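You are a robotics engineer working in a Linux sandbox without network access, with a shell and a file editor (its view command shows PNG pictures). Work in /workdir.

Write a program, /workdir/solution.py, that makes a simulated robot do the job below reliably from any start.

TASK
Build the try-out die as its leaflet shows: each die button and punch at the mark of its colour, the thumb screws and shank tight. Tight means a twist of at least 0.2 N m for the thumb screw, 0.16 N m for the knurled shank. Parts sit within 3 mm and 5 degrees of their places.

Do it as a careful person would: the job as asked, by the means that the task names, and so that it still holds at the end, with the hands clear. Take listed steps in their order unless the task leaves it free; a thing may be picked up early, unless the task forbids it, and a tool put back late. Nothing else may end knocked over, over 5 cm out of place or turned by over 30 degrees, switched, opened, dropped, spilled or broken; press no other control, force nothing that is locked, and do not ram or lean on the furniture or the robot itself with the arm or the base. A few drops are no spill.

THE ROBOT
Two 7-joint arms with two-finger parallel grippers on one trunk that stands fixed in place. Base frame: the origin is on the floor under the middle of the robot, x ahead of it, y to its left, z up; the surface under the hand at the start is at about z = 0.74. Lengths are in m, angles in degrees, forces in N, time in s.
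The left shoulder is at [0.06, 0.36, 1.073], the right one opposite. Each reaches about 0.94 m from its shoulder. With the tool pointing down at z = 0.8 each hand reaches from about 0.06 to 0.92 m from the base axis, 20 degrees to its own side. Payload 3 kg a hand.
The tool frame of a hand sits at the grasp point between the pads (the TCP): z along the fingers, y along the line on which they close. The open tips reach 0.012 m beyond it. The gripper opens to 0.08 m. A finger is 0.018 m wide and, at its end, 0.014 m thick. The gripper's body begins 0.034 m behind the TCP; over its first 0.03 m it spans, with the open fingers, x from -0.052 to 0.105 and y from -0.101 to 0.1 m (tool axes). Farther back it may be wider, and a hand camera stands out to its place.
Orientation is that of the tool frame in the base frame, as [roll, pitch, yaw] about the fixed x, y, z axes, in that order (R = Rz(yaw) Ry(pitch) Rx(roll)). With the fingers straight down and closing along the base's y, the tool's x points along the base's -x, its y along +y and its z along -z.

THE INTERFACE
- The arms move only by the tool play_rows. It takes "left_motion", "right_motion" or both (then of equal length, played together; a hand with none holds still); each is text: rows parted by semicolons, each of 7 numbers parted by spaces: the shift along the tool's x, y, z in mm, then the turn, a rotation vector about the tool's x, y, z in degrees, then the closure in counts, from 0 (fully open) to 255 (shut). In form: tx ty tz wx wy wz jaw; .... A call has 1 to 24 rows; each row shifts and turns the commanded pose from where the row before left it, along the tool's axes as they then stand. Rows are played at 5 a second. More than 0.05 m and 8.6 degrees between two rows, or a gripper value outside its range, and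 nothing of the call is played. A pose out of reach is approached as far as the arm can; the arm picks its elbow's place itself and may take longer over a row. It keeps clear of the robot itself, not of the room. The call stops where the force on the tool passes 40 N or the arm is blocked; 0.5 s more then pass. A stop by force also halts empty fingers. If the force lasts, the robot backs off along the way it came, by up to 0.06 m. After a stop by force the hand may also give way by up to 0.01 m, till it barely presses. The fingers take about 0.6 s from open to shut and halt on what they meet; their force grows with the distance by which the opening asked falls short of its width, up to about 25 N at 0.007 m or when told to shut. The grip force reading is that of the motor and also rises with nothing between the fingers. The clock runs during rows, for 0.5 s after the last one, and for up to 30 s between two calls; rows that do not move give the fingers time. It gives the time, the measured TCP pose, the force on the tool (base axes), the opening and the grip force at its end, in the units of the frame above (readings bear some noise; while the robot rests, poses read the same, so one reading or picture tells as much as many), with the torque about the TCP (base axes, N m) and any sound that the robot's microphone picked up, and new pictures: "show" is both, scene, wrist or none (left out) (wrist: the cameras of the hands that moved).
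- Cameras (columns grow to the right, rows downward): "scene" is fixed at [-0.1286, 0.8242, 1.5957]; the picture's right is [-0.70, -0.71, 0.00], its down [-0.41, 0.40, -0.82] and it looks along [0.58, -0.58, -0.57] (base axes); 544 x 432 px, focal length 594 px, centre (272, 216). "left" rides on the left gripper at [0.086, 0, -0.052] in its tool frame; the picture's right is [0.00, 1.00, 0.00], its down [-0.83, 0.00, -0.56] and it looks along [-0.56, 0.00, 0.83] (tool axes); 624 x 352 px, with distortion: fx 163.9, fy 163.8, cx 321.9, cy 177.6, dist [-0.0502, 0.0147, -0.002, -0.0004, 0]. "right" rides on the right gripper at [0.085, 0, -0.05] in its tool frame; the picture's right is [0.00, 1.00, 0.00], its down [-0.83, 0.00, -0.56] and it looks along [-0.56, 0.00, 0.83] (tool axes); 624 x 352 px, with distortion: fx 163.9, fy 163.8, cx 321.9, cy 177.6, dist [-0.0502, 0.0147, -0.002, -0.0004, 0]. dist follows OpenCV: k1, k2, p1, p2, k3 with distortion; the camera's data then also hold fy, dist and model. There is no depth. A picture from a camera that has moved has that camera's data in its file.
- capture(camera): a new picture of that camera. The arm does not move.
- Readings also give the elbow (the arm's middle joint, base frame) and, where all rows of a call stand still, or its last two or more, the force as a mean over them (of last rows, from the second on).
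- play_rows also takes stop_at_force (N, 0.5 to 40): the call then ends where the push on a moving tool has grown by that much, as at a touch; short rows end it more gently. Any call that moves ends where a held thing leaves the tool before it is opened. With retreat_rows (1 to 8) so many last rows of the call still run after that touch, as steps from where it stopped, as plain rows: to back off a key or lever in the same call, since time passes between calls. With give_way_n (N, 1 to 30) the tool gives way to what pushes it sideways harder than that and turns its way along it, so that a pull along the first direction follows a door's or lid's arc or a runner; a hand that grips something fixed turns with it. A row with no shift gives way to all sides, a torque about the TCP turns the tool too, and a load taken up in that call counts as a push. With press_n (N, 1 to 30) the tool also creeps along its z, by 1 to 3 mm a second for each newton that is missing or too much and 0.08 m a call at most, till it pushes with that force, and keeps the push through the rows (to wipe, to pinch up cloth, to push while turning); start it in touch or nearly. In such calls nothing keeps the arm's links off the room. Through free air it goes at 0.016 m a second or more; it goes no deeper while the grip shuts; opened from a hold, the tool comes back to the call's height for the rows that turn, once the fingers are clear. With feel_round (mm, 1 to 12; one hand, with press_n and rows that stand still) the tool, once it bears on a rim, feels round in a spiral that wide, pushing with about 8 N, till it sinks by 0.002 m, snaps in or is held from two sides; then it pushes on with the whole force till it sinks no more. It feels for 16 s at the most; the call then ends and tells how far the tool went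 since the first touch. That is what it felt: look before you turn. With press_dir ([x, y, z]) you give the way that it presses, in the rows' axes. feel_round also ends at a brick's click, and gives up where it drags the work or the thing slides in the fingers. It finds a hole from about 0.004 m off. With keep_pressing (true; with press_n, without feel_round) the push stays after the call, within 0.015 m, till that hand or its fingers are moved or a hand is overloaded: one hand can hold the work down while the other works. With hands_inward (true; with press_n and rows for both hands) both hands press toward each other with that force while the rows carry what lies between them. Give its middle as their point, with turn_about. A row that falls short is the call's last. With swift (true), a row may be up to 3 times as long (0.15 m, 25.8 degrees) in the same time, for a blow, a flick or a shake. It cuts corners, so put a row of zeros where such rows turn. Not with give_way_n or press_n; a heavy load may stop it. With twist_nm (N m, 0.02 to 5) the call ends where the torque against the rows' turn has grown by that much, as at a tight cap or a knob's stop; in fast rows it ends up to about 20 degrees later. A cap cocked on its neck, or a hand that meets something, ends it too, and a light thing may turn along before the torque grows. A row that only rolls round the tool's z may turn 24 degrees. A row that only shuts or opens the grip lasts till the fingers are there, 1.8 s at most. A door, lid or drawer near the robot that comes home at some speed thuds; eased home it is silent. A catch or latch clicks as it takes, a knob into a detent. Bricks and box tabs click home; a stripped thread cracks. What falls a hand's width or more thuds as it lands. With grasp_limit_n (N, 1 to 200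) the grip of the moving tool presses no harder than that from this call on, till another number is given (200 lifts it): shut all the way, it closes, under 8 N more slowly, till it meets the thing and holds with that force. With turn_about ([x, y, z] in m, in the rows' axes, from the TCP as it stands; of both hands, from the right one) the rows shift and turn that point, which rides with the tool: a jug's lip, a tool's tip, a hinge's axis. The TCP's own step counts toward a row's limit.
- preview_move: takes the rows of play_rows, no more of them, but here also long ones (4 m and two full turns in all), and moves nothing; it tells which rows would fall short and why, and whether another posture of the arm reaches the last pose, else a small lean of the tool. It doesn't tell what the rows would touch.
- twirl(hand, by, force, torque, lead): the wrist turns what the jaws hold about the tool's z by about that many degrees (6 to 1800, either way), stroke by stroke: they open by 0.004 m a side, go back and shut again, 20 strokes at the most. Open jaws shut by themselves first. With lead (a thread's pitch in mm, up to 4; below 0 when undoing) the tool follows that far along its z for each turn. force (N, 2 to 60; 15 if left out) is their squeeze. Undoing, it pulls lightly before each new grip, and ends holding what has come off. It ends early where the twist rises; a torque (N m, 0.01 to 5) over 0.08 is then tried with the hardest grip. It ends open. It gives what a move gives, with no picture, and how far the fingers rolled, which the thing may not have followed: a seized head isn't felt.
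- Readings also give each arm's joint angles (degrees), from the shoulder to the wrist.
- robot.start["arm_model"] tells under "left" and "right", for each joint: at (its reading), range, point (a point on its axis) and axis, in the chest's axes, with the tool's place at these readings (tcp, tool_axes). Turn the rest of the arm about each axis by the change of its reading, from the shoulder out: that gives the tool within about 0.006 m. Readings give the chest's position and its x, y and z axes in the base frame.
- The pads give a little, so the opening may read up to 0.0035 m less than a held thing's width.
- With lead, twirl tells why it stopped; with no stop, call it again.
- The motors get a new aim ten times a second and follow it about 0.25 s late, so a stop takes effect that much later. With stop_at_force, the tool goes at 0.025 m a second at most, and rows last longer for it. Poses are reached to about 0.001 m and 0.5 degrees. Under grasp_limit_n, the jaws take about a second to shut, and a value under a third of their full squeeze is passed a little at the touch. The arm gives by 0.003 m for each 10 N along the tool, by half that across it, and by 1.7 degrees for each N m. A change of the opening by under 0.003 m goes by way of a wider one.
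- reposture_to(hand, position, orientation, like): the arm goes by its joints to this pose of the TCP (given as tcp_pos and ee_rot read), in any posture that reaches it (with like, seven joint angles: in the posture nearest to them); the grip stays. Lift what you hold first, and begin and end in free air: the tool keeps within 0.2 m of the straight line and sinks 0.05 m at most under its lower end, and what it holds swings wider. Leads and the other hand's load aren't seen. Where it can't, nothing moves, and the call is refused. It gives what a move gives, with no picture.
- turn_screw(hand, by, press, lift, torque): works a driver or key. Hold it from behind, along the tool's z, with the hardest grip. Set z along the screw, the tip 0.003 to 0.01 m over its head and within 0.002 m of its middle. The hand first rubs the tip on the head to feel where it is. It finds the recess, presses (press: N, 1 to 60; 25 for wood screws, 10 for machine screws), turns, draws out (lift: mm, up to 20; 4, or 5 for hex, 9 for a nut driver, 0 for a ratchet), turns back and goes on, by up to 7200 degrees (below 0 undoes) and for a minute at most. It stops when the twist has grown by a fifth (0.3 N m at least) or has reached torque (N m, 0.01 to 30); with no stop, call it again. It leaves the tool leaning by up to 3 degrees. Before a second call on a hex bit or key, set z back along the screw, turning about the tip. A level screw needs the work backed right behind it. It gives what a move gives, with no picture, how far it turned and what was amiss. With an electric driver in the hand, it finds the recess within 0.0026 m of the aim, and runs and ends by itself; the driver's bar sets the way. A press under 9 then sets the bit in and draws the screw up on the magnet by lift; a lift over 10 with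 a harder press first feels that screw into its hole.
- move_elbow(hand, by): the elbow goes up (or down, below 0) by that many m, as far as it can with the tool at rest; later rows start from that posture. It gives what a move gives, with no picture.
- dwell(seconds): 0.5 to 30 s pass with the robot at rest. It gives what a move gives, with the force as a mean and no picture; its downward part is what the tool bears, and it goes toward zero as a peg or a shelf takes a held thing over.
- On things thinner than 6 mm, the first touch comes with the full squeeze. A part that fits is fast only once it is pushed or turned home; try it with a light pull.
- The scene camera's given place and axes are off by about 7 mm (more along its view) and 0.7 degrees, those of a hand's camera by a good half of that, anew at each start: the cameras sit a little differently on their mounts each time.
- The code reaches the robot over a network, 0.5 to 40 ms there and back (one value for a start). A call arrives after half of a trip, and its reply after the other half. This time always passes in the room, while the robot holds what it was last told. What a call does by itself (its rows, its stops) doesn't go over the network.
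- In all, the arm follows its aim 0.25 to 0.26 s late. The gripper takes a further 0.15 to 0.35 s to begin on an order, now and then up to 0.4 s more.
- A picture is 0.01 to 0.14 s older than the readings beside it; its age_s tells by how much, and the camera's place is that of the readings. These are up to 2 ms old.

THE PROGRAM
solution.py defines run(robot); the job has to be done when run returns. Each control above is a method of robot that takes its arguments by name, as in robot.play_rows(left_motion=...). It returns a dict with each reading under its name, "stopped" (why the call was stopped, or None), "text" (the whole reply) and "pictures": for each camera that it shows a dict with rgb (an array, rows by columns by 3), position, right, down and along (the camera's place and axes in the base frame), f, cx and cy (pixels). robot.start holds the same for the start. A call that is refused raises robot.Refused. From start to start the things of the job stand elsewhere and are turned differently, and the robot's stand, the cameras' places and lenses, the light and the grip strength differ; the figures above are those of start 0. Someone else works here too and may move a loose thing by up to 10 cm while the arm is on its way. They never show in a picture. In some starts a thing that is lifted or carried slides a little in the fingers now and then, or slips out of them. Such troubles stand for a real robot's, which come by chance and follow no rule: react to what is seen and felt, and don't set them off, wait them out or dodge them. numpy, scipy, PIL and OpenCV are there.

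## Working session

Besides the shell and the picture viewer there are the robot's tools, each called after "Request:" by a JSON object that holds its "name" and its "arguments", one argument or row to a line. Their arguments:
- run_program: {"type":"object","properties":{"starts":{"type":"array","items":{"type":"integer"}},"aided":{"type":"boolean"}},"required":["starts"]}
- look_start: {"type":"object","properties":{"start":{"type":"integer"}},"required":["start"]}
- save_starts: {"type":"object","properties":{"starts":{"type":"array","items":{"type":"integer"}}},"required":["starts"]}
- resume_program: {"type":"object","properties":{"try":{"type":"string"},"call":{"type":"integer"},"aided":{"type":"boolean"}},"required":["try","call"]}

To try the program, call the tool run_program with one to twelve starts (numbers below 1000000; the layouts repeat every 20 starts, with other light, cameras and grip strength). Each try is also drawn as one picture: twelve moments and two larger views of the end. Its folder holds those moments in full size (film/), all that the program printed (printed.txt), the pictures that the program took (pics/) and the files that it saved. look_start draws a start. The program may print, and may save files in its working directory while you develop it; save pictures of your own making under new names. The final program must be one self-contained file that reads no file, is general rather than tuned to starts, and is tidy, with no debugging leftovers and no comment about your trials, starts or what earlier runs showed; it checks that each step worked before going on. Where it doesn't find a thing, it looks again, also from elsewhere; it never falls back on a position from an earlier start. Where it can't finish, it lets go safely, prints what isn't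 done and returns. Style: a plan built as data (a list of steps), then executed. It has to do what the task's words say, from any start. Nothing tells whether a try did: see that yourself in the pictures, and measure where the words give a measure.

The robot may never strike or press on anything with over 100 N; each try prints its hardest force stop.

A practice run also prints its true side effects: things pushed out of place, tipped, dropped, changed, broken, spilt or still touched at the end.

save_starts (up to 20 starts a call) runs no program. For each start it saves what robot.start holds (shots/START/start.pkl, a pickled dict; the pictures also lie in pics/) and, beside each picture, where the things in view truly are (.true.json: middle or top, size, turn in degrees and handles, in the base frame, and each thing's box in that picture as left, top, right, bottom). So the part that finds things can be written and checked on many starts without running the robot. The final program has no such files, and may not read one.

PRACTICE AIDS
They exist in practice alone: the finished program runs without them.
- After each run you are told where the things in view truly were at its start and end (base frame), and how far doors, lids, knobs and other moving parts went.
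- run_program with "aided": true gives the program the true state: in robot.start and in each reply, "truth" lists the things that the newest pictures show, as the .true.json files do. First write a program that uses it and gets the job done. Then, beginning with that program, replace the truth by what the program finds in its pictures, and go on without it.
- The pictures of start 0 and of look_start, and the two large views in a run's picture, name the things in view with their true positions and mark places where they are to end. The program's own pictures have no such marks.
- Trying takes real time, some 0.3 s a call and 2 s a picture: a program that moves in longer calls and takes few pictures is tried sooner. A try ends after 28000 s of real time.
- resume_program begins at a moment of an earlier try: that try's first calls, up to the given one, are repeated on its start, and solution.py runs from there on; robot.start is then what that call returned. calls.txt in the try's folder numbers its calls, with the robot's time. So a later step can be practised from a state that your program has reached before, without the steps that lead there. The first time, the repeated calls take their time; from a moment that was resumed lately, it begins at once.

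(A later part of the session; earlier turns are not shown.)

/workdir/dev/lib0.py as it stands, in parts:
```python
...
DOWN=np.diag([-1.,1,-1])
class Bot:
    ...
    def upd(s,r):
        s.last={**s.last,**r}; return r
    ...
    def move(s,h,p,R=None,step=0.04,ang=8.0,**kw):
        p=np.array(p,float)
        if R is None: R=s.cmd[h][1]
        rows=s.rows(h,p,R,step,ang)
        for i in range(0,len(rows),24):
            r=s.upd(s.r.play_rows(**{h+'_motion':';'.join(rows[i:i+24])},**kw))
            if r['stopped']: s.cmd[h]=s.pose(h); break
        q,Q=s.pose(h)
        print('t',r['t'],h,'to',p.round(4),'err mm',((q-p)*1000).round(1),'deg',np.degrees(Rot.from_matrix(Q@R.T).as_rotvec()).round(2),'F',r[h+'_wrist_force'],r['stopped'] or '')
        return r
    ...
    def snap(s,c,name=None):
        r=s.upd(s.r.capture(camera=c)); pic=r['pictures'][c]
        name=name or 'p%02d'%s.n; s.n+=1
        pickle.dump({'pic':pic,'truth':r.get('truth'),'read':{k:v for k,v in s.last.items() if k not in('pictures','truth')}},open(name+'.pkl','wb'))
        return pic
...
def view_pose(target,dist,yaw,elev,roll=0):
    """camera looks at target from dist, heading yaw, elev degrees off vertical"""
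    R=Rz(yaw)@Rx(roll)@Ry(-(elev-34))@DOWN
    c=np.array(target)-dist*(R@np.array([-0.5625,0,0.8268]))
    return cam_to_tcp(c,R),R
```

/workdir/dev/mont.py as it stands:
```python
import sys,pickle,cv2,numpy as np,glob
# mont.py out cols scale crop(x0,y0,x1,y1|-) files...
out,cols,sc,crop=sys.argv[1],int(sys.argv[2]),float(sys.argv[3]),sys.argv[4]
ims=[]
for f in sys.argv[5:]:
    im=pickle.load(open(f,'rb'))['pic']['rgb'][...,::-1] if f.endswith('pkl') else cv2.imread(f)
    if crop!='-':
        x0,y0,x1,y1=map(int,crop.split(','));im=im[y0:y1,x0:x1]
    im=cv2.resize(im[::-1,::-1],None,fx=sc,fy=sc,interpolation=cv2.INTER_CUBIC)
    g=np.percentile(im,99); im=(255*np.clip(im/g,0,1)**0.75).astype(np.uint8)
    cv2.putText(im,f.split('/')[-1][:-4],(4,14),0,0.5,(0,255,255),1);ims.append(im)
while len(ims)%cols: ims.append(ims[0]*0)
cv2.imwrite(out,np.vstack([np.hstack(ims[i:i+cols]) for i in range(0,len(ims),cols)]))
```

```bash
cd /workdir; head -20 runs/003_start0/printed.txt;  R=runs/003_start0; python3 dev/mont.py view/a.png 3 2.2 200,60,450,300 $R/hand[012456].pkl
```

```text
t 1.8 right to [ 0.62  -0.175  0.9  ] err mm [ 1.1  0.2 -0.1] deg [-0.  0. -0.] F [-0.8, -0.3, 0.3] 
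t 2.5 right to [ 0.62  -0.175  0.9  ] err mm [ 1.  -0.1 -0.5] deg [-0.  0. -0.] F [0.3, -0.4, 0.2] 
t 3.6 right to [ 0.62  -0.075  0.9  ] err mm [-1.9  1.3 -0.7] deg [-0.2 -0.   0. ] F [0.5, 0.4, -0.2] 
t 4.3 right to [ 0.62  -0.075  0.9  ] err mm [-1.8  1.5 -0.6] deg [-0.  0. -0.] F [-0.2, -0.2, 0.3] 
t 5.0 right to [ 0.62   -0.0745  0.9   ] err mm [-0.5  0.7 -0.7] deg [-0.  0. -0.] F [0.9, -0.2, -1.4] 
t 5.7 right to [ 0.62  -0.074  0.9  ] err mm [-0.5  0.3 -0.6] deg [-0.  0. -0.] F [0.0, -0.3, -0.5] 
t 6.4 right to [ 0.62  -0.075  0.9  ] err mm [ 0.4  0.5 -0.3] deg [-0.  0. -0.] F [0.3, -0.5, 0.3] 
t 7.1 right to [ 0.62  -0.076  0.9  ] err mm [-0.4  0.9 -0.4] deg [-0.  0. -0.] F [1.1, 0.1, -0.3] 
t 7.8 right to [ 0.621 -0.076  0.9  ] err mm [-0.5  0.1 -0.5] deg [-0.  0. -0.] F [0.9, -0.5, -0.1] 
t 8.6 right to [ 0.62  -0.076  0.9  ] err mm [-0.4  1.1 -0.6] deg [-0.  0. -0.] F [-0.5, -0.2, 0.1] 
t 9.3 right to [ 0.62  -0.076  0.88 ] err mm [-0.2  1.1 -0.1] deg [-0.  0. -0.] F [-0.5, 0.1, 0.2] 
t 10.0 right to [ 0.62  -0.076  0.9  ] err mm [-0.4  0.6 -0.8] deg [-0.  0. -0.] F [0.9, 0.2, -0.2] 
t 11.5 right to [ 0.62  -0.275  0.9  ] err mm [-0.2  1.6  0.6] deg [ 0.2 -0.1  0.1] F [-0.3, 0.3, 0.4] 
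t 12.2 right to [ 0.62  -0.275  0.9  ] err mm [-0.2  1.2  0.4] deg [ 0. -0. -0.] F [-0.2, 0.3, 0.8] 
t 14.1 right to [ 0.52  -0.275  0.9  ] err mm [-0.7  0.3 -0.9] deg [ 0. -0. -0.] F [0.5, 0.3, -0.2] 
t 16.2 right to [ 0.62  -0.175  0.9  ] err mm [ 0.1 -1.2 -0.9] deg [ 0. -0. -0.] F [-0.6, -0.6, -0.1] 
real 7.864557266235352
t 17.8 right to [ 0.5748 -0.175   0.9109] err mm [-0.9 -0.7  1.5] deg [ 0. -0. -0.] F [0.2, 0.1, 0.3] 
[13.8, 12.8, 6.0, 127.8, -2.1, 39.6, 21.2]
t 19.6 right to [ 0.586  -0.202   0.9109] err mm [ 0.   0.6 -0.5] deg [-0.    0.14  0.1 ] F [-0.9, -0.1, 0.0] 
```

View /workdir/view/a.png

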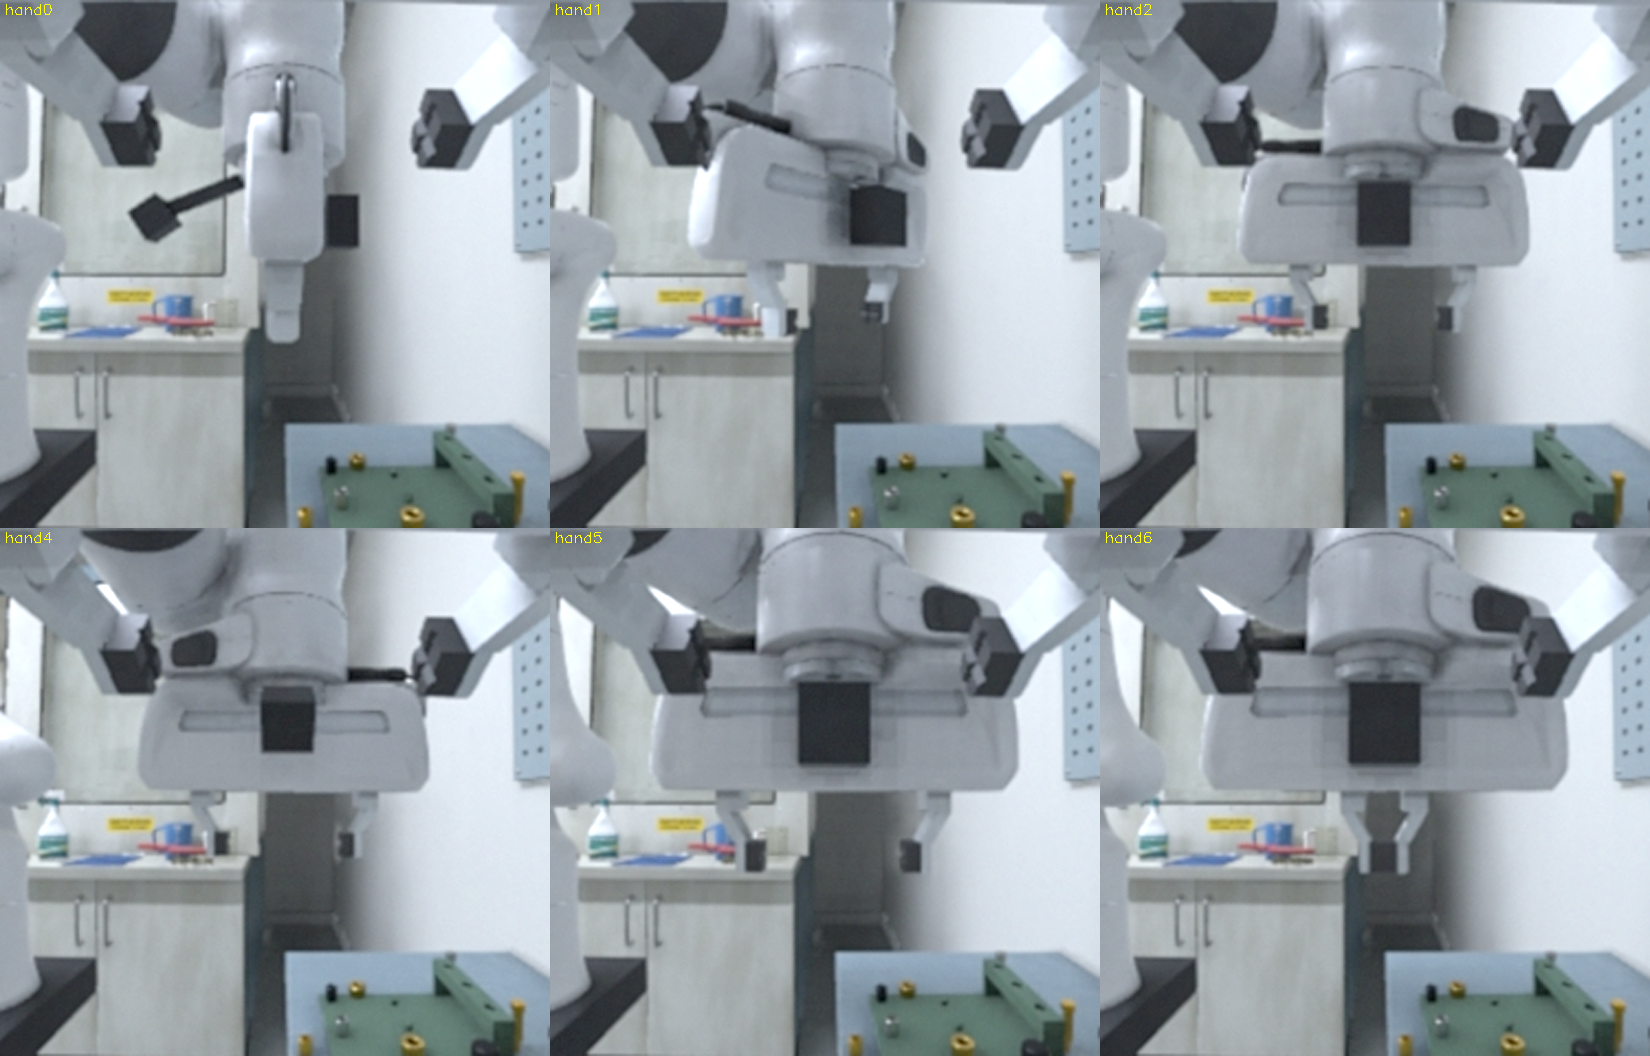

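```bash
cd /workdir; python3 - <<'E'
import cv2,numpy as np
ims=[]
for s in range(20):
    im=cv2.imread(f'shots/{s}/pics/000_left.png')[40:240,120:460][::-1,::-1].copy()
    im=cv2.resize(im,None,fx=1.35,fy=1.35,interpolation=cv2.INTER_CUBIC)
    cv2.putText(im,str(s),(4,260),0,0.6,(0,255,255),1);ims.append(im)
cv2.imwrite('view/a.png',np.vstack([np.hstack(ims[i:i+4]) for i in range(0,20,4)]))
E
```

```text
(no output)
```

View /workdir/view/a.png

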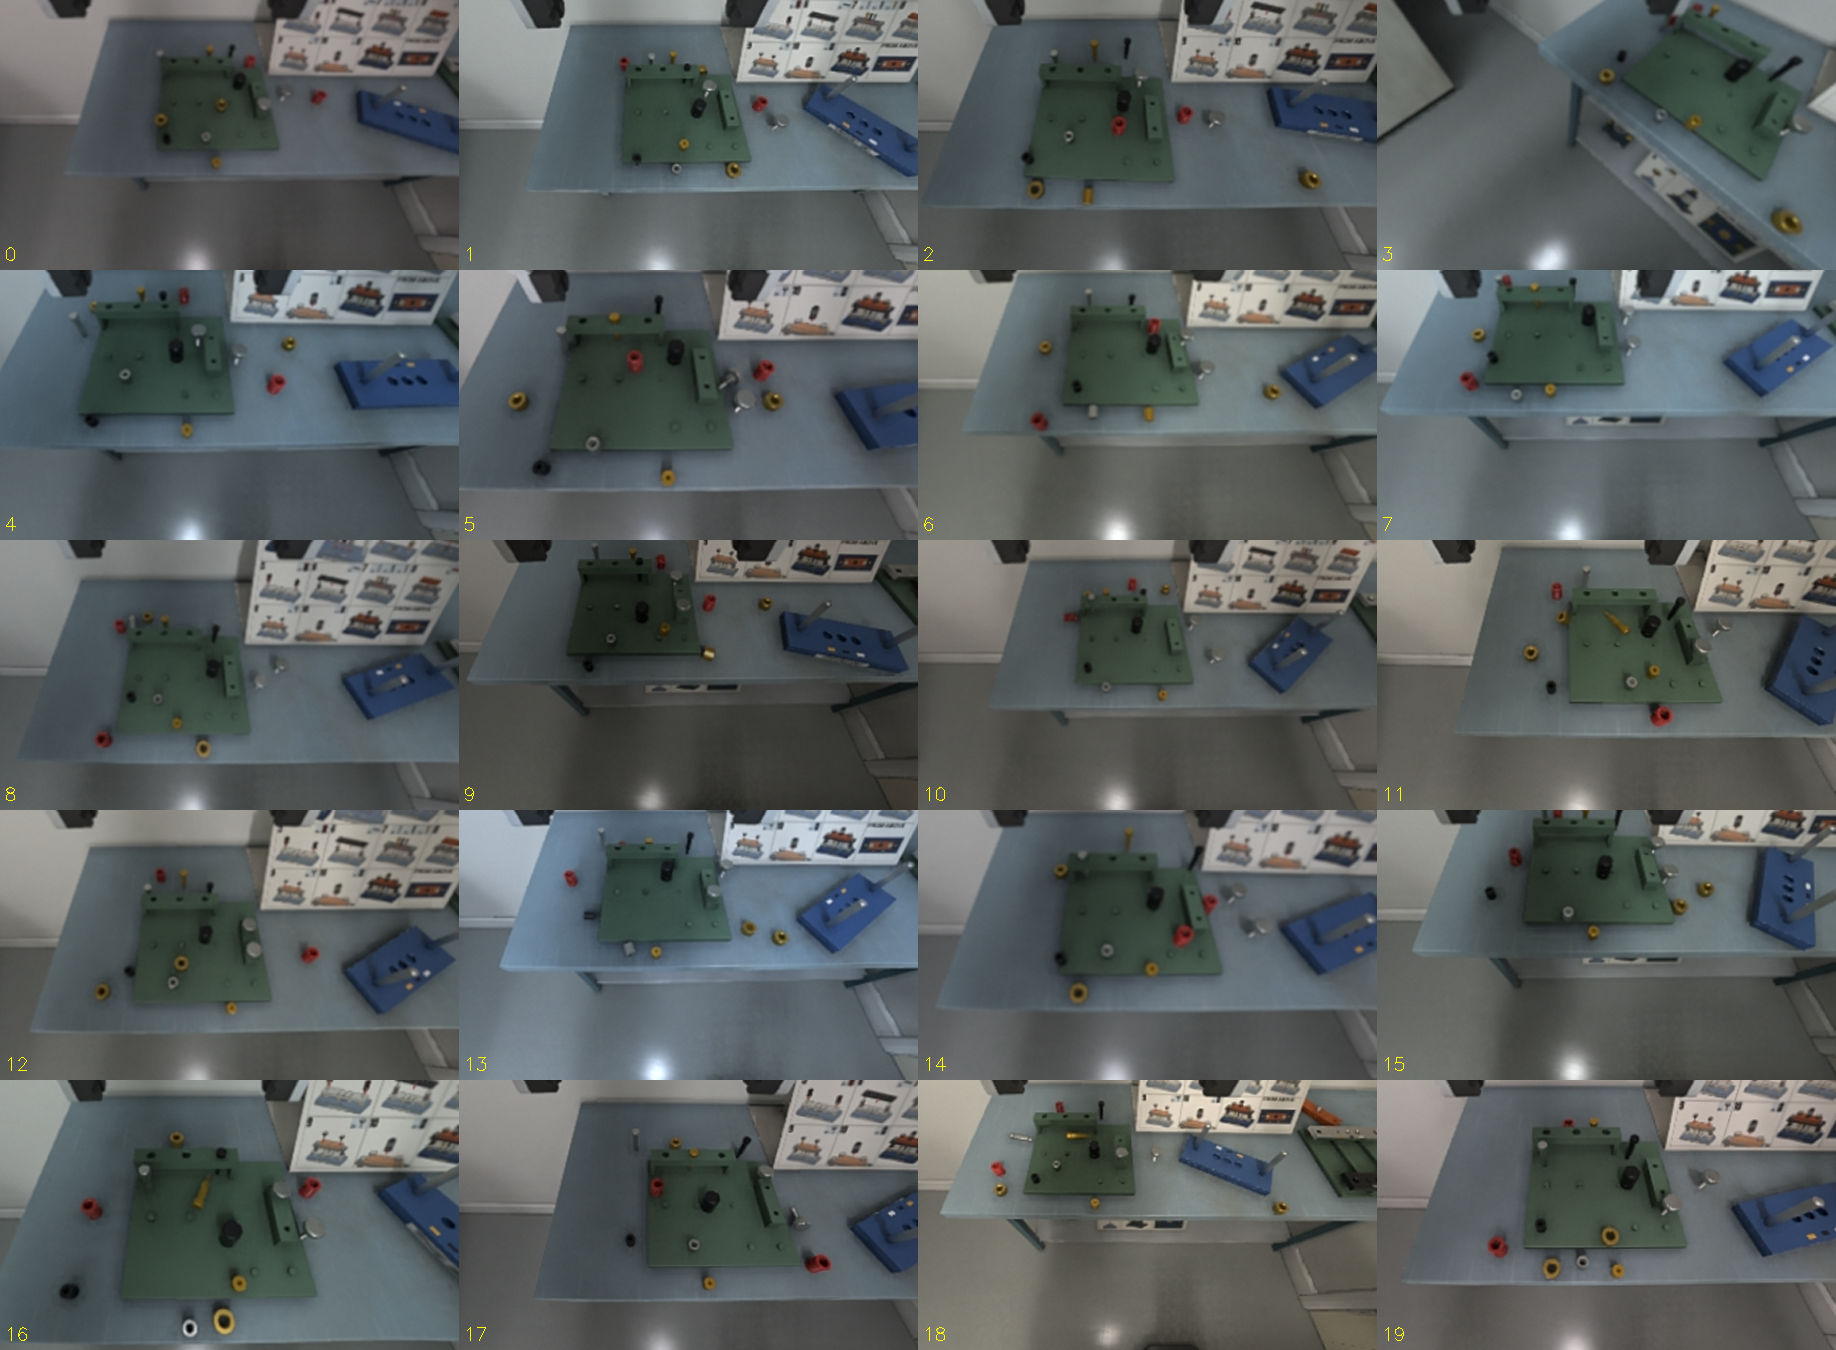

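```bash
cd /workdir; cat > dev/ba.py <<'E'
import pickle,glob,cv2,numpy as np,itertools
from scipy.spatial.transform import Rotation as Rot
from scipy.optimize import least_squares
fs=sorted(glob.glob('runs/003_start0/shoe*.pkl')+glob.glob('runs/002_start0/leaf*.pkl')+glob.glob('runs/002_start0/pl*.pkl'))
D=[pickle.load(open(f,'rb')) for f in fs];P=[d['pic'] for d in D]
for d in D[::4]:
    p=d['pic'];R=Rot.from_euler('xyz',d['read']['right_ee_rot'],degrees=True).as_matrix()
    C=np.stack([p['right'],p['down'],p['along']],1)
    print((R.T@(p['position']-d['read']['right_tcp_pos'])).round(4),Rot.from_matrix(R.T@C).as_euler('xyz',degrees=True).round(2),p['age_s'])
sift=cv2.SIFT_create(contrastThreshold=0.015,enable_precise_upscale=True)
mask=np.full((352,624),255,np.uint8);mask[290:]=0;mask[215:,130:275]=0;mask[215:,370:520]=0
F=[sift.detectAndCompute(cv2.cvtColor(p['rgb'],cv2.COLOR_RGB2GRAY),mask) for p in P]
M=[]
for i,j in itertools.combinations(range(len(P)),2):
    for a,b in cv2.BFMatcher().knnMatch(F[i][1],F[j][1],2):
        if a.distance<0.65*b.distance and F[i][0][a.queryIdx].size<7 and F[j][0][a.trainIdx].size<7: M.append((i,j,*F[i][0][a.queryIdx].pt,*F[j][0][a.trainIdx].pt))
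M=np.array(M);I,J=M[:,0].astype(int),M[:,1].astype(int);print(len(M))
C=np.array([np.stack([p['right'],p['down'],p['along']],1) for p in P]);O=np.array([p['position'] for p in P]);p=P[0]
def res(x):
    x=np.r_[x,np.zeros(14-len(x))]
    K=np.array([[p['f']+x[6],0,p['cx']+x[7]],[0,p['fy']+x[6]+x[9],p['cy']+x[8]],[0,0,1]]);d=p['dist']+np.r_[x[10:14]/100,0]
    Cc=C@Rot.from_rotvec(np.radians(x[3:6])).as_matrix();Oc=O+C@x[:3]/1000
    def ray(uv,k):
        n=cv2.undistortPointsIter(uv[:,None].copy(),K,d,None,None,(3,30,1e-9))[:,0];r=np.einsum('nij,nj->ni',Cc[k],np.c_[n,np.ones(len(n))]);return r/np.linalg.norm(r,axis=1)[:,None]
    a,b=ray(M[:,2:4],I),ray(M[:,4:6],J);t=Oc[J]-Oc[I]
    return 164*np.sum(np.cross(a,b)*t,1)/np.hypot(np.linalg.norm(np.cross(t,a),axis=1),np.linalg.norm(np.cross(t,b),axis=1))
x=np.zeros(6)
x=least_squares(res,x,loss='cauchy',f_scale=2).x
for n in (6,7,9,14):
    s=least_squares(res,np.r_[x,np.zeros(n-len(x))],loss='cauchy',f_scale=0.2);x=s.x;r=res(x);print(x.round(2),np.median(abs(r[abs(r)<1])).round(3),(abs(r)<1).sum(),s.cost)
E
python3 dev/ba.py
python3 - <<'E'
import pickle
for s in range(0,20,4):
    d=pickle.load(open(f'/workdir/shots/{s}/start.pkl','rb'))
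    for h in ('left','right'):
        p=d['pictures'][h];print(s,h,p['f'],p['cx'],p['cy'],p['dist'],(p['position']-d[h+'_tcp_pos']).round(4),p['along'])
E
```

```text
[ 0.0847  0.0005 -0.0506] [-3.428e+01 -8.000e-02  9.007e+01] 0.126
[ 0.0844  0.0002 -0.0502] [-34.23  -0.13  90.09] 0.129
[ 0.0846  0.0005 -0.0504] [-34.27  -0.12  90.03] 0.123
[ 0.0849  0.0008 -0.0506] [-3.426e+01 -3.000e-02  9.009e+01] 0.111
[ 0.0848 -0.0004 -0.0504] [-3.411e+01  1.000e-02  9.009e+01] 0.126
[ 0.0851  0.0004 -0.0505] [-3.432e+01  1.000e-02  9.009e+01] 0.111
11765
[  2.99  -0.32 -13.4   -0.52  -0.33  -0.5 ] 0.29 7515 919.2326759448888
[  3.05  -0.16 -12.94  -0.48  -0.34  -0.5   -0.45] 0.291 7519 919.0808652435854
[  2.38  -1.33 -11.78  -0.23  -0.45  -0.5   -0.85  -0.82  -1.48] 0.27 7551 912.483755303842
[ 2.040e+00 -2.110e+00 -1.247e+01 -2.700e-01 -6.400e-01 -5.000e-01
 -4.400e-01 -1.450e+00 -2.020e+00  5.800e-01  1.900e-01 -3.000e-02
  1.000e-02 -1.700e-01] 0.269 7574 909.7903096420463
0 left 163.9 321.9 177.6 [-0.0502  0.0147 -0.002  -0.0004  0.    ] [-0.0863  0.      0.051 ] [ 0.5625 -0.0017 -0.8268]
0 right 163.9 321.9 177.6 [-0.0502  0.0147 -0.002  -0.0004  0.    ] [-0.0847  0.0008  0.0506] [ 0.5626 -0.0017 -0.8267]
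4 left 163.9 321.9 177.6 [-0.0502  0.0147 -0.002  -0.0004  0.    ] [-0.0862 -0.0004  0.051 ] [ 5.620e-01 -8.000e-04 -8.271e-01]
4 right 163.9 321.9 177.6 [-0.0502  0.0147 -0.002  -0.0004  0.    ] [-0.086  -0.0006  0.0525] [ 0.5624 -0.0009 -0.8269]
8 left 163.9 321.9 177.6 [-0.0502  0.0147 -0.002  -0.0004  0.    ] [-0.0866  0.0001  0.0511] [ 5.622e-01  3.000e-04 -8.270e-01]
8 right 163.9 321.9 177.6 [-0.0502  0.0147 -0.002  -0.0004  0.    ] [-0.0871  0.0002  0.0526] [ 5.622e-01  4.000e-04 -8.270e-01]
12 left 163.9 321.9 177.6 [-0.0502  0.0147 -0.002  -0.0004  0.    ] [-0.0857 -0.0003  0.0505] [ 5.629e-01 -3.000e-04 -8.265e-01]
12 right 163.9 321.9 177.6 [-0.0502  0.0147 -0.002  -0.0004  0.    ] [-0.0856 -0.0005  0.0526] [ 5.629e-01 -2.000e-04 -8.265e-01]
16 left 163.9 321.9 177.6 [-0.0502  0.0147 -0.002  -0.0004  0.    ] [-0.0869 -0.0001  0.0506] [ 5.625e-01  4.000e-04 -8.268e-01]
16 right 163.9 321.9 177.6 [-0.0502  0.0147 -0.002  -0.0004  0.    ] [-0.087   0.0005  0.0527] [ 5.625e-01 -4.000e-04 -8.268e-01]
```

```bash
cd /workdir; cat > dev/e3.py <<'E'
def run(robot):
    b=Bot(robot); t0=time.time()
    def shot(h,name,*a):
        p,R=view_pose(*a)
        b.move(h,p,R); b.upd(robot.dwell(seconds=0.7)); return b.snap(h,name)
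    h='right'
    b.move(h,[0.62,-0.175,0.92],DOWN)
    for k in range(5):
        p=b.snap(h,'rep%d'%k); print('REP',b.last['right_tcp_pos'],b.last['right_ee_rot'],p['position'],p['along'],b.last['chest position']); b.upd(robot.dwell(seconds=0.5))
    i=0
    for yaw,el,d,roll in ((0,34,0.22,0),(45,34,0.22,0),(90,34,0.22,0),(130,30,0.21,0),(60,10,0.21,0),(0,10,0.19,0),(0,50,0.22,0),(-45,45,0.22,0),(-90,34,0.22,0),(-30,30,0.24,25),(0,30,0.24,-25),(-21,70,0.17,0)):
        shot(h,'shoe%02d'%i,[0.613,-0.175,0.78],d,yaw,el,roll); i+=1
    b.move(h,[0.5,-0.3,0.95],DOWN)
    i=0
    for x in (0.613,0.685,0.757):
        for yaw,el,d in ((0,5,0.10),(0,50,0.15),(-45,30,0.14)):
            shot(h,'pl%02d'%i,[x,-0.443,0.775],d,yaw,el,0); i+=1
    b.move(h,[0.6,-0.4,1.0],DOWN)
    h='left';i=0
    for T,d,yaw,el in (([0.65,0.24,0.76],0.25,0,20),([0.65,0.24,0.76],0.22,0,55),([0.65,0.24,0.76],0.22,50,45),([0.65,0.2,0.76],0.20,90,45),([0.65,0.24,0.76],0.22,-50,45),([0.7,0.28,0.76],0.2,-90,45),([0.77,0.26,0.78],0.15,-100,30),([0.77,0.24,0.78],0.15,-135,25),([0.747,0.357,0.78],0.13,-90,55),([0.75,0.3,0.78],0.2,-45,35),([0.67,0.06,0.76],0.14,-20,45),([0.67,0.06,0.76],0.13,-20,70),([0.69,0.19,0.77],0.15,0,70),([0.58,0.3,0.76],0.13,0,65),([0.58,0.3,0.76],0.1,0,10)):
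        shot(h,'tray%02d'%i,T,d,yaw,el,0); i+=1
    print('real',time.time()-t0)
E
sed -i "s/^        print('t',r\['t'\],h,'to'/        if r['stopped'] or getattr(s,'verbose',0): print('t',r['t'],h,'to'/" dev/lib0.py
cat dev/lib0.py dev/e3.py > solution.py
```

```text
(no output)
```

Request:
{"name": "run_program", "arguments": {
  "starts": [0],
  "aided": true
}}

```text
start 0: the program ran to its end; ended at 124 s after 121 calls; force stops 0; side effects: ds collar is still touched; picture: runs/004_start0/film.png
truly, at the start (base frame, m): die shoe middle [0.613, -0.175, 0.792], turned 69.0 degrees; gold die button middle [0.528, 0.245, 0.75], turned -138.0 degrees; gold punch middle [0.773, 0.246, 0.769], turned -100.0 degrees; black die button middle [0.57, 0.338, 0.762], turned -105.0 degrees; black punch middle [0.779, 0.194, 0.769], turned -143.0 degrees; silver die button middle [0.572, 0.263, 0.762], turned -90.0 degrees; silver punch middle [0.747, 0.357, 0.782], turned -30.0 degrees; brass collar middle [0.643, 0.227, 0.76], turned -167.0 degrees; die spring middle [0.668, 0.006, 0.755], turned 134.0 degrees; brass collar middle [0.609, 0.351, 0.76], turned 70.0 degrees; die spring middle [0.768, 0.145, 0.755], turned 83.0 degrees; guide plate middle [0.757, -0.443, 0.767], turned -90.0 degrees; punch plate middle [0.613, -0.442, 0.768], turned -90.0 degrees; top plate middle [0.685, -0.443, 0.775], turned -90.0 degrees; thumb screw middle [0.631, 0.148, 0.775], turned -90.0 degrees; thumb screw middle [0.671, 0.084, 0.761], turned -78.0 degrees
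truly, at the end (base frame, m): die shoe middle [0.613, -0.175, 0.792], turned 69.0 degrees; gold die button middle [0.528, 0.245, 0.75], turned -138.0 degrees; gold punch middle [0.773, 0.246, 0.769], turned -100.0 degrees; black die button middle [0.57, 0.338, 0.762], turned -105.0 degrees; black punch middle [0.779, 0.194, 0.769], turned -143.0 degrees; silver die button middle [0.572, 0.263, 0.762], turned -90.0 degrees; silver punch middle [0.747, 0.357, 0.782], turned -30.0 degrees; brass collar middle [0.643, 0.227, 0.76], turned -166.0 degrees; die spring middle [0.668, 0.006, 0.755], turned 134.0 degrees; brass collar middle [0.609, 0.351, 0.76], turned 71.0 degrees; die spring middle [0.768, 0.145, 0.755], turned 83.0 degrees; guide plate middle [0.757, -0.443, 0.767], turned -90.0 degrees; punch plate middle [0.613, -0.442, 0.768], turned -90.0 degrees; top plate middle [0.685, -0.443, 0.775], turned -90.0 degrees; thumb screw middle [0.631, 0.148, 0.775], turned -90.0 degrees; thumb screw middle [0.671, 0.084, 0.761], turned -78.0 degrees
REP [0.6178, -0.1741, 0.9193] [-180.0, 0.0, 180.0] [ 0.5331 -0.1738  0.9699] [ 0.5619 -0.0023 -0.8272] [-0.0004, -0.0, 1.073]
REP [0.618, -0.1742, 0.9188] [-180.0, 0.0, 180.0] [ 0.5333 -0.1738  0.9693] [ 0.5626 -0.0021 -0.8267] [-0.0001, -0.0, 1.073]
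REP [0.6179, -0.1741, 0.9188] [-180.0, 0.0, 180.0] [ 0.5333 -0.1737  0.9693] [ 0.5626 -0.0021 -0.8268] [-0.0001, -0.0, 1.073]
REP [0.6179, -0.1742, 0.9188] [-180.0, 0.0, 180.0] [ 0.5333 -0.1738  0.9693] [ 0.5626 -0.0021 -0.8268] [-0.0001, -0.0, 1.073]
REP [0.6179, -0.1741, 0.9188] [-180.0, 0.0, 180.0] [ 0.5333 -0.1737  0.9693] [ 0.5626 -0.0021 -0.8268] [-0.0001, -0.0, 1.073]
real 67.97460508346558
```

```bash
cd /workdir; sed -i "s#^fs=.*#fs=sorted(glob.glob('runs/004_start0/shoe*.pkl')+glob.glob('runs/004_start0/pl*.pkl'))#" dev/ba.py; python3 dev/ba.py; python3 - <<'E'
import pickle,cv2,numpy as np
P=[pickle.load(open(f'/workdir/runs/004_start0/rep{k}.pkl','rb'))['pic']['rgb'].astype('f') for k in range(5)]
for p in P: print(cv2.phaseCorrelate(p[40:200,200:440].mean(2),P[-1][40:200,200:440].mean(2),cv2.createHanningWindow((240,160),5)),p[60:80,300:320].mean((0,1)),(p-P[-1])[60:80,300:320].std((0,1))/1.41)
E
```

```text
[ 0.0851  0.0001 -0.0506] [-3.424e+01 -2.000e-02  9.009e+01] 0.104
[ 0.0846  0.0007 -0.0506] [-34.21  -0.13  90.11] 0.126
[ 0.0853  0.0005 -0.0508] [-3.425e+01  1.000e-02  9.007e+01] 0.126
[ 0.0847 -0.0006 -0.0507] [-3.414e+01  5.000e-02  9.013e+01] 0.104
[ 0.085   0.0005 -0.0506] [-3.426e+01 -4.000e-02  9.008e+01] 0.103
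[ 0.0848  0.0006 -0.0506] [-34.22  -0.13  90.06] 0.1
2770
[  2.22  -0.8  -11.97  -0.51  -0.22  -0.43] 0.123 1694 219.734283962628
[  2.18  -1.05 -12.76  -0.56  -0.21  -0.45   0.81] 0.12 1691 219.36469919725312
[  1.85  -1.17 -12.59  -0.46  -0.31  -0.43   0.49  -0.52  -0.46] 0.109 1693 218.14222749339402
[ 1.810e+00 -1.210e+00 -1.251e+01 -4.500e-01 -3.500e-01 -4.300e-01
  4.500e-01 -6.600e-01 -5.100e-01  3.000e-02  3.000e-02 -3.000e-02
 -1.000e-02 -3.000e-02] 0.108 1692 218.102857819433
((-0.1730421806756084, -1.381749471051748), 1.0051370041569074) [ 75.055   88.2775 100.7875] [0.8144531 0.8197463 0.8336719]
((0.014789891494629614, 0.02388656377907239), 0.9889038729667664) [ 76.715   90.2125 102.9775] [0.8207899 0.8560435 0.866031 ]
((0.0007788959592858191, -1.654476095325208e-05), 0.9818066189189752) [ 80.615   94.6675 107.935 ] [0.87420577 0.9132073  0.97129405]
((-0.056107825861460014, -0.033159456768302675), 0.9736317710081737) [ 76.3025  89.6275 102.26  ] [0.8097525 0.8055117 0.8442319]
((-1.4210854715202004e-14, -2.842170943040401e-14), 0.9999999999237009) [65.84   77.6225 88.815 ] [0. 0. 0.]
```

```bash
cd /workdir; R=runs/004_start0; python3 dev/mont.py view/a.png 3 2 170,10,480,260 $R/shoe05.pkl $R/shoe11.pkl $R/tray0[678].pkl $R/tray1[123].pkl $R/pl00.pkl
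```

```text
(no output)
```

View /workdir/view/a.png

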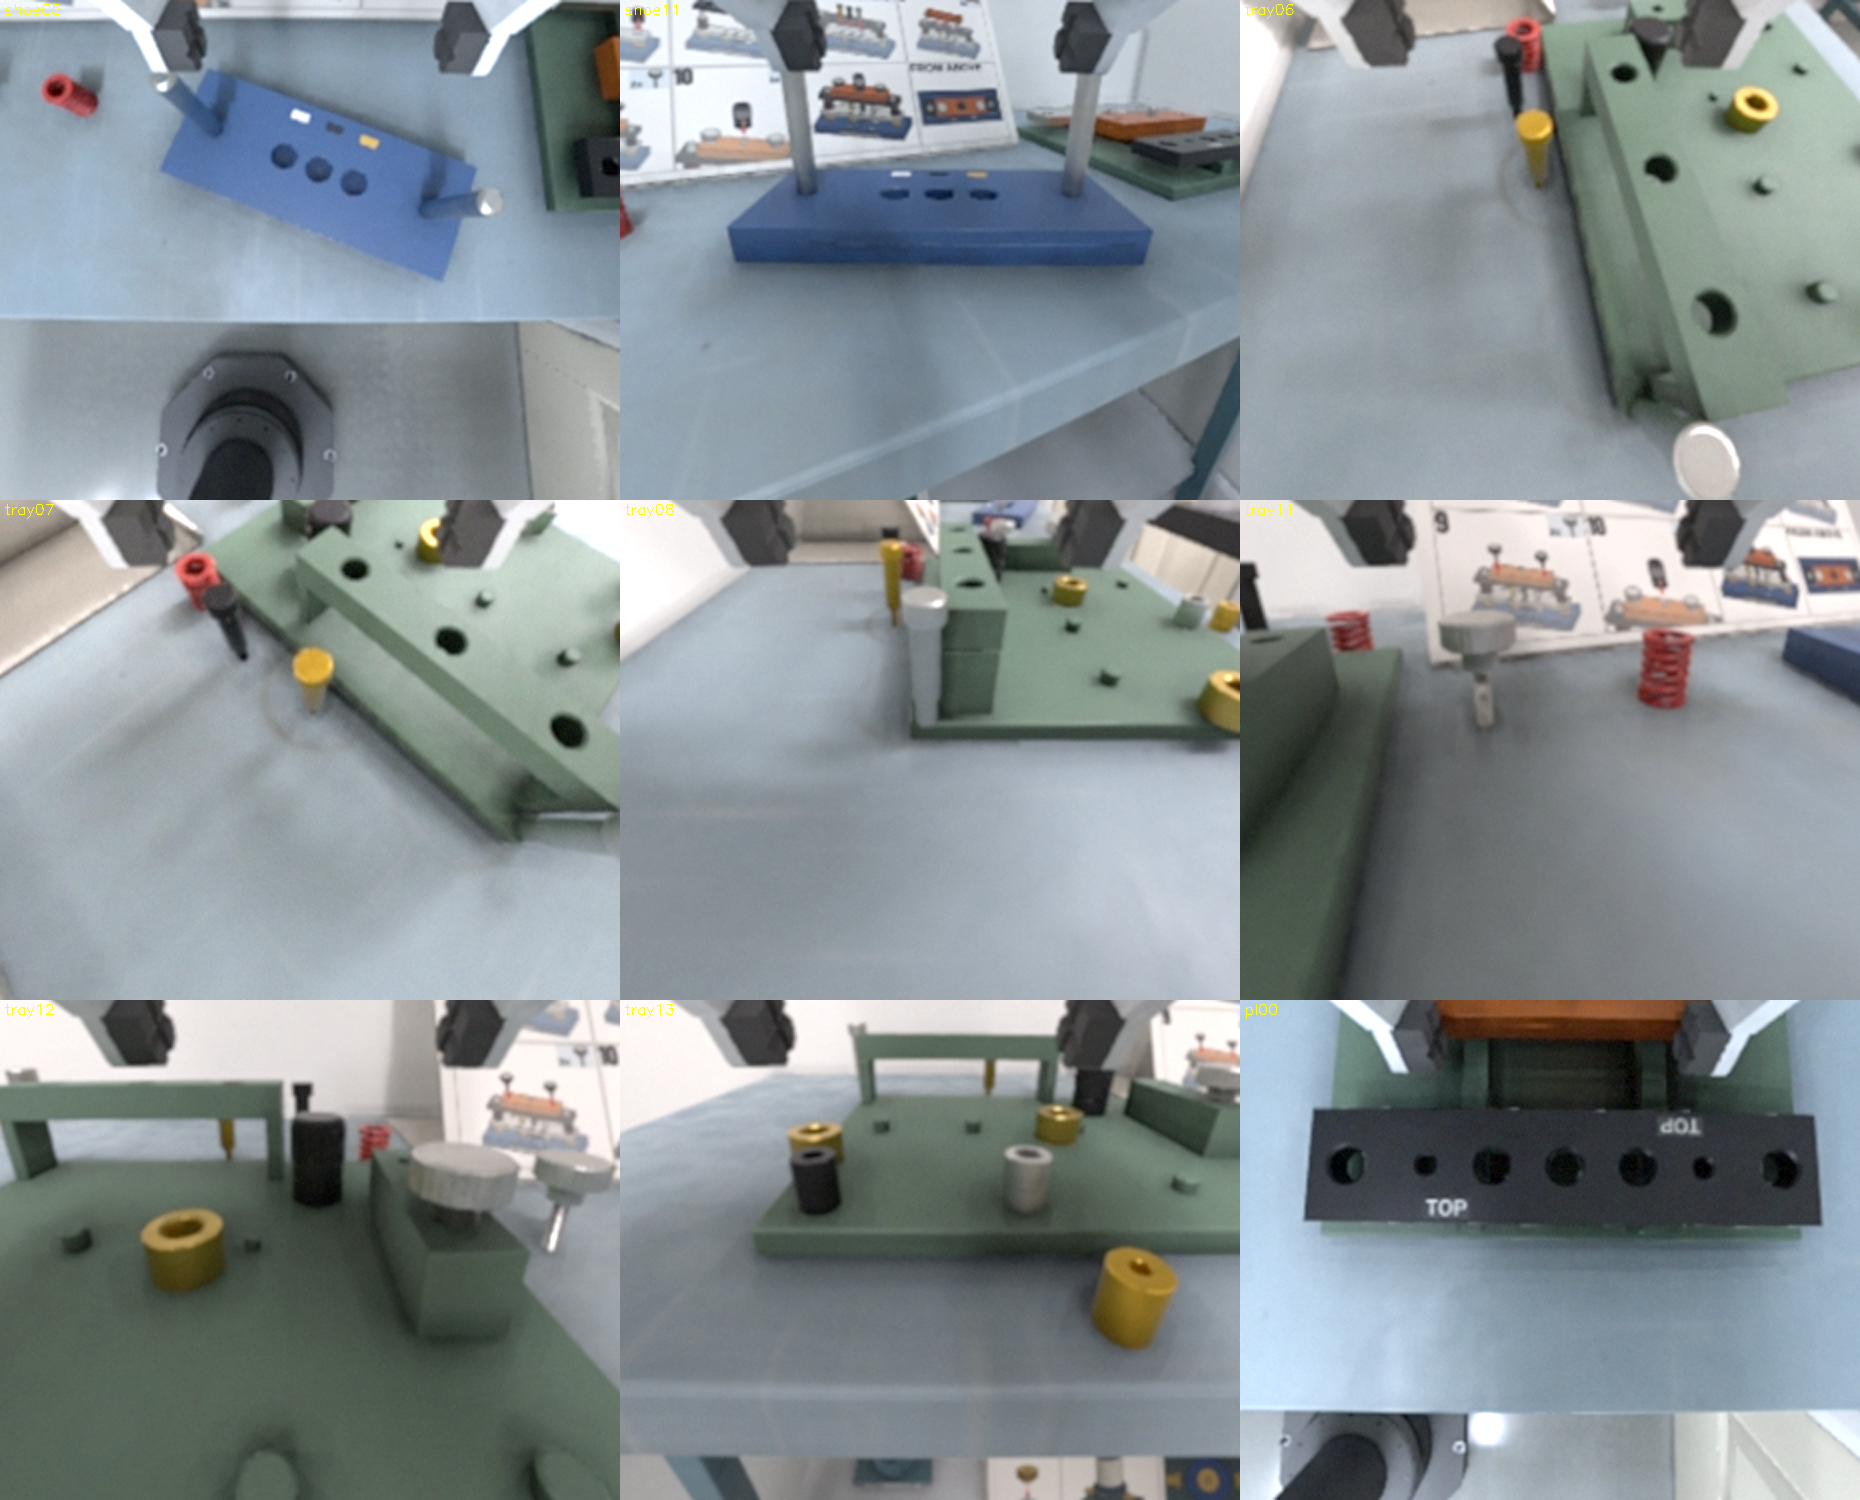

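```bash
cd /workdir; python3 - <<'E'
import pickle,cv2,numpy as np,glob
from scipy.spatial.transform import Rotation as Rot
fs=sorted(glob.glob('runs/004_start0/shoe*.pkl')+glob.glob('runs/004_start0/pl*.pkl'))
D=[pickle.load(open(f,'rb')) for f in fs]
def g(d): return np.log(d['pic']['rgb'].astype('f').mean(2)+5)
G=np.array([g(d) for d in D])
ref=G[0]
for d,im in zip(D,G):
    p=d['pic'];C=np.stack([p['right'],p['down'],p['along']],1)
    out=[]
    for x0,x1,y0,y1 in((238,252,228,250),(385,397,228,250)):
        W=np.array([[1,0,x0],[0,1,y0]],'f')
        try: _,W=cv2.findTransformECC(ref[y0:y1,x0:x1].copy(),im,W,0,(3,50,1e-5),None,1)
        except Exception as e: W[:]=np.nan
        out+=[W[0,2]-x0,W[1,2]-y0]
    print((1000*C.T@(d['read']['right_tcp_pos']-p['position'])).round(1),np.round(out,2),d['read']['right_grip_width'],d['read']['right_joint angles'])
m=np.mean([d['pic']['rgb'] for d in D],0)[190:330,150:490,::-1]
cv2.imwrite('view/a.png',cv2.resize(np.clip(m*2,0,255).astype('uint8'),None,fx=4,fy=4,interpolation=cv2.INTER_CUBIC))
E
```

```text
[ 0.  41.9 89.7] [0. 0. 0. 0.] 0.0798 [15.0, 52.5, -27.6, 85.6, 17.9, 76.4, -17.4]
[-0.4 41.5 89.4] [-0.19 -0.67 -2.08  5.34] 0.0798 [14.0, 20.6, -17.8, 136.4, 39.7, 10.5, -40.4]
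[-0.2 42.  89.8] [-0.08 -0.05 -2.14  5.25] 0.0798 [27.4, 32.1, -37.3, 119.0, 32.4, 42.7, 13.4]
[ 0.  41.6 89.6] [-0.09 -0.06 -0.08  0.05] 0.0798 [6.7, 67.0, -23.7, 55.7, 17.6, 89.5, -13.8]
[-0.4 41.6 89.4] [-0.22 -1.24   nan   nan] 0.0798 [15.1, 29.1, -20.1, 122.6, 36.4, 16.8, -35.3]
[-0.7 42.  89.7] [-0.11 -0.16 -2.29  5.29] 0.0798 [23.1, 41.6, -35.3, 102.5, 33.6, 49.9, 15.7]
[-0.2 41.8 89.7] [-0.11 -0.05  0.04 -0.14] 0.0798 [0.0, 80.1, -24.2, 27.5, 23.0, 98.0, -0.1]
[-0.2 41.7 89.5] [-0.23 -1.49   nan   nan] 0.0798 [23.9, 35.3, -26.8, 116.8, 38.2, 12.5, -21.7]
[-0.4 42.  90. ] [-0.06 -0.3    nan   nan] 0.0798 [27.0, 46.5, -39.7, 97.0, 39.2, 47.9, 25.4]
[-0.2 41.5 89.6] [ 0.21 -0.1   0.06  0.08] 0.0798 [14.8, 13.2, 5.0, 127.8, -1.8, 39.1, 21.1]
[ 0.1 41.3 89.3] [ 0.02 -0.4  -2.04  5.9 ] 0.0798 [7.5, 13.5, 9.3, 127.1, -3.4, 39.7, -25.9]
[ 0.3 41.4 89.2] [-0.13 -0.82 -2.74  3.75] 0.0798 [0.8, 17.0, 14.3, 122.3, -6.2, 41.3, -71.0]
[ 0.8 41.7 89.5] [-0.07 -0.38   nan   nan] 0.0798 [-1.0, 20.7, 18.4, 118.8, -15.4, 40.8, -102.0]
[ 0.  41.7 89.6] [ 0.11 -0.36  0.39  0.4 ] 0.0798 [18.6, 31.0, 6.2, 97.8, -17.7, 72.2, -27.0]
[-0.3 41.7 89.6] [-0.01 -0.25 -0.01  0.13] 0.0798 [14.8, 36.2, 1.4, 91.6, 5.9, 75.7, 13.5]
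[-0.2 41.7 89.2] [ 0.15 -0.3  -1.14  6.84] 0.0798 [26.5, 8.2, -6.5, 143.8, -18.5, 13.7, 37.8]
[-0.3 41.8 89.7] [-0.25  0.06   nan   nan] 0.0798 [35.7, 15.0, -9.9, 128.0, -14.0, 34.3, 82.5]
[-0.2 41.9 89.8] [-0.18 -0.25   nan   nan] 0.0798 [33.0, 20.7, -11.2, 116.4, 5.6, 43.7, 108.2]
[-0.6 41.9 89.6] [ 0.12 -0.3   0.36  0.56] 0.0798 [10.1, 5.1, 5.8, 141.0, 49.1, 26.6, 1.8]
[ 0.3 41.4 89.6] [-0.04 -0.27 -0.79  0.42] 0.0798 [30.6, 23.8, 0.8, 108.2, -21.2, 66.4, 44.0]
[-0.4 41.6 89.5] [-0.34 -1.12   nan   nan] 0.0798 [75.1, 29.9, -53.6, 135.7, -66.3, 4.0, 116.9]
```

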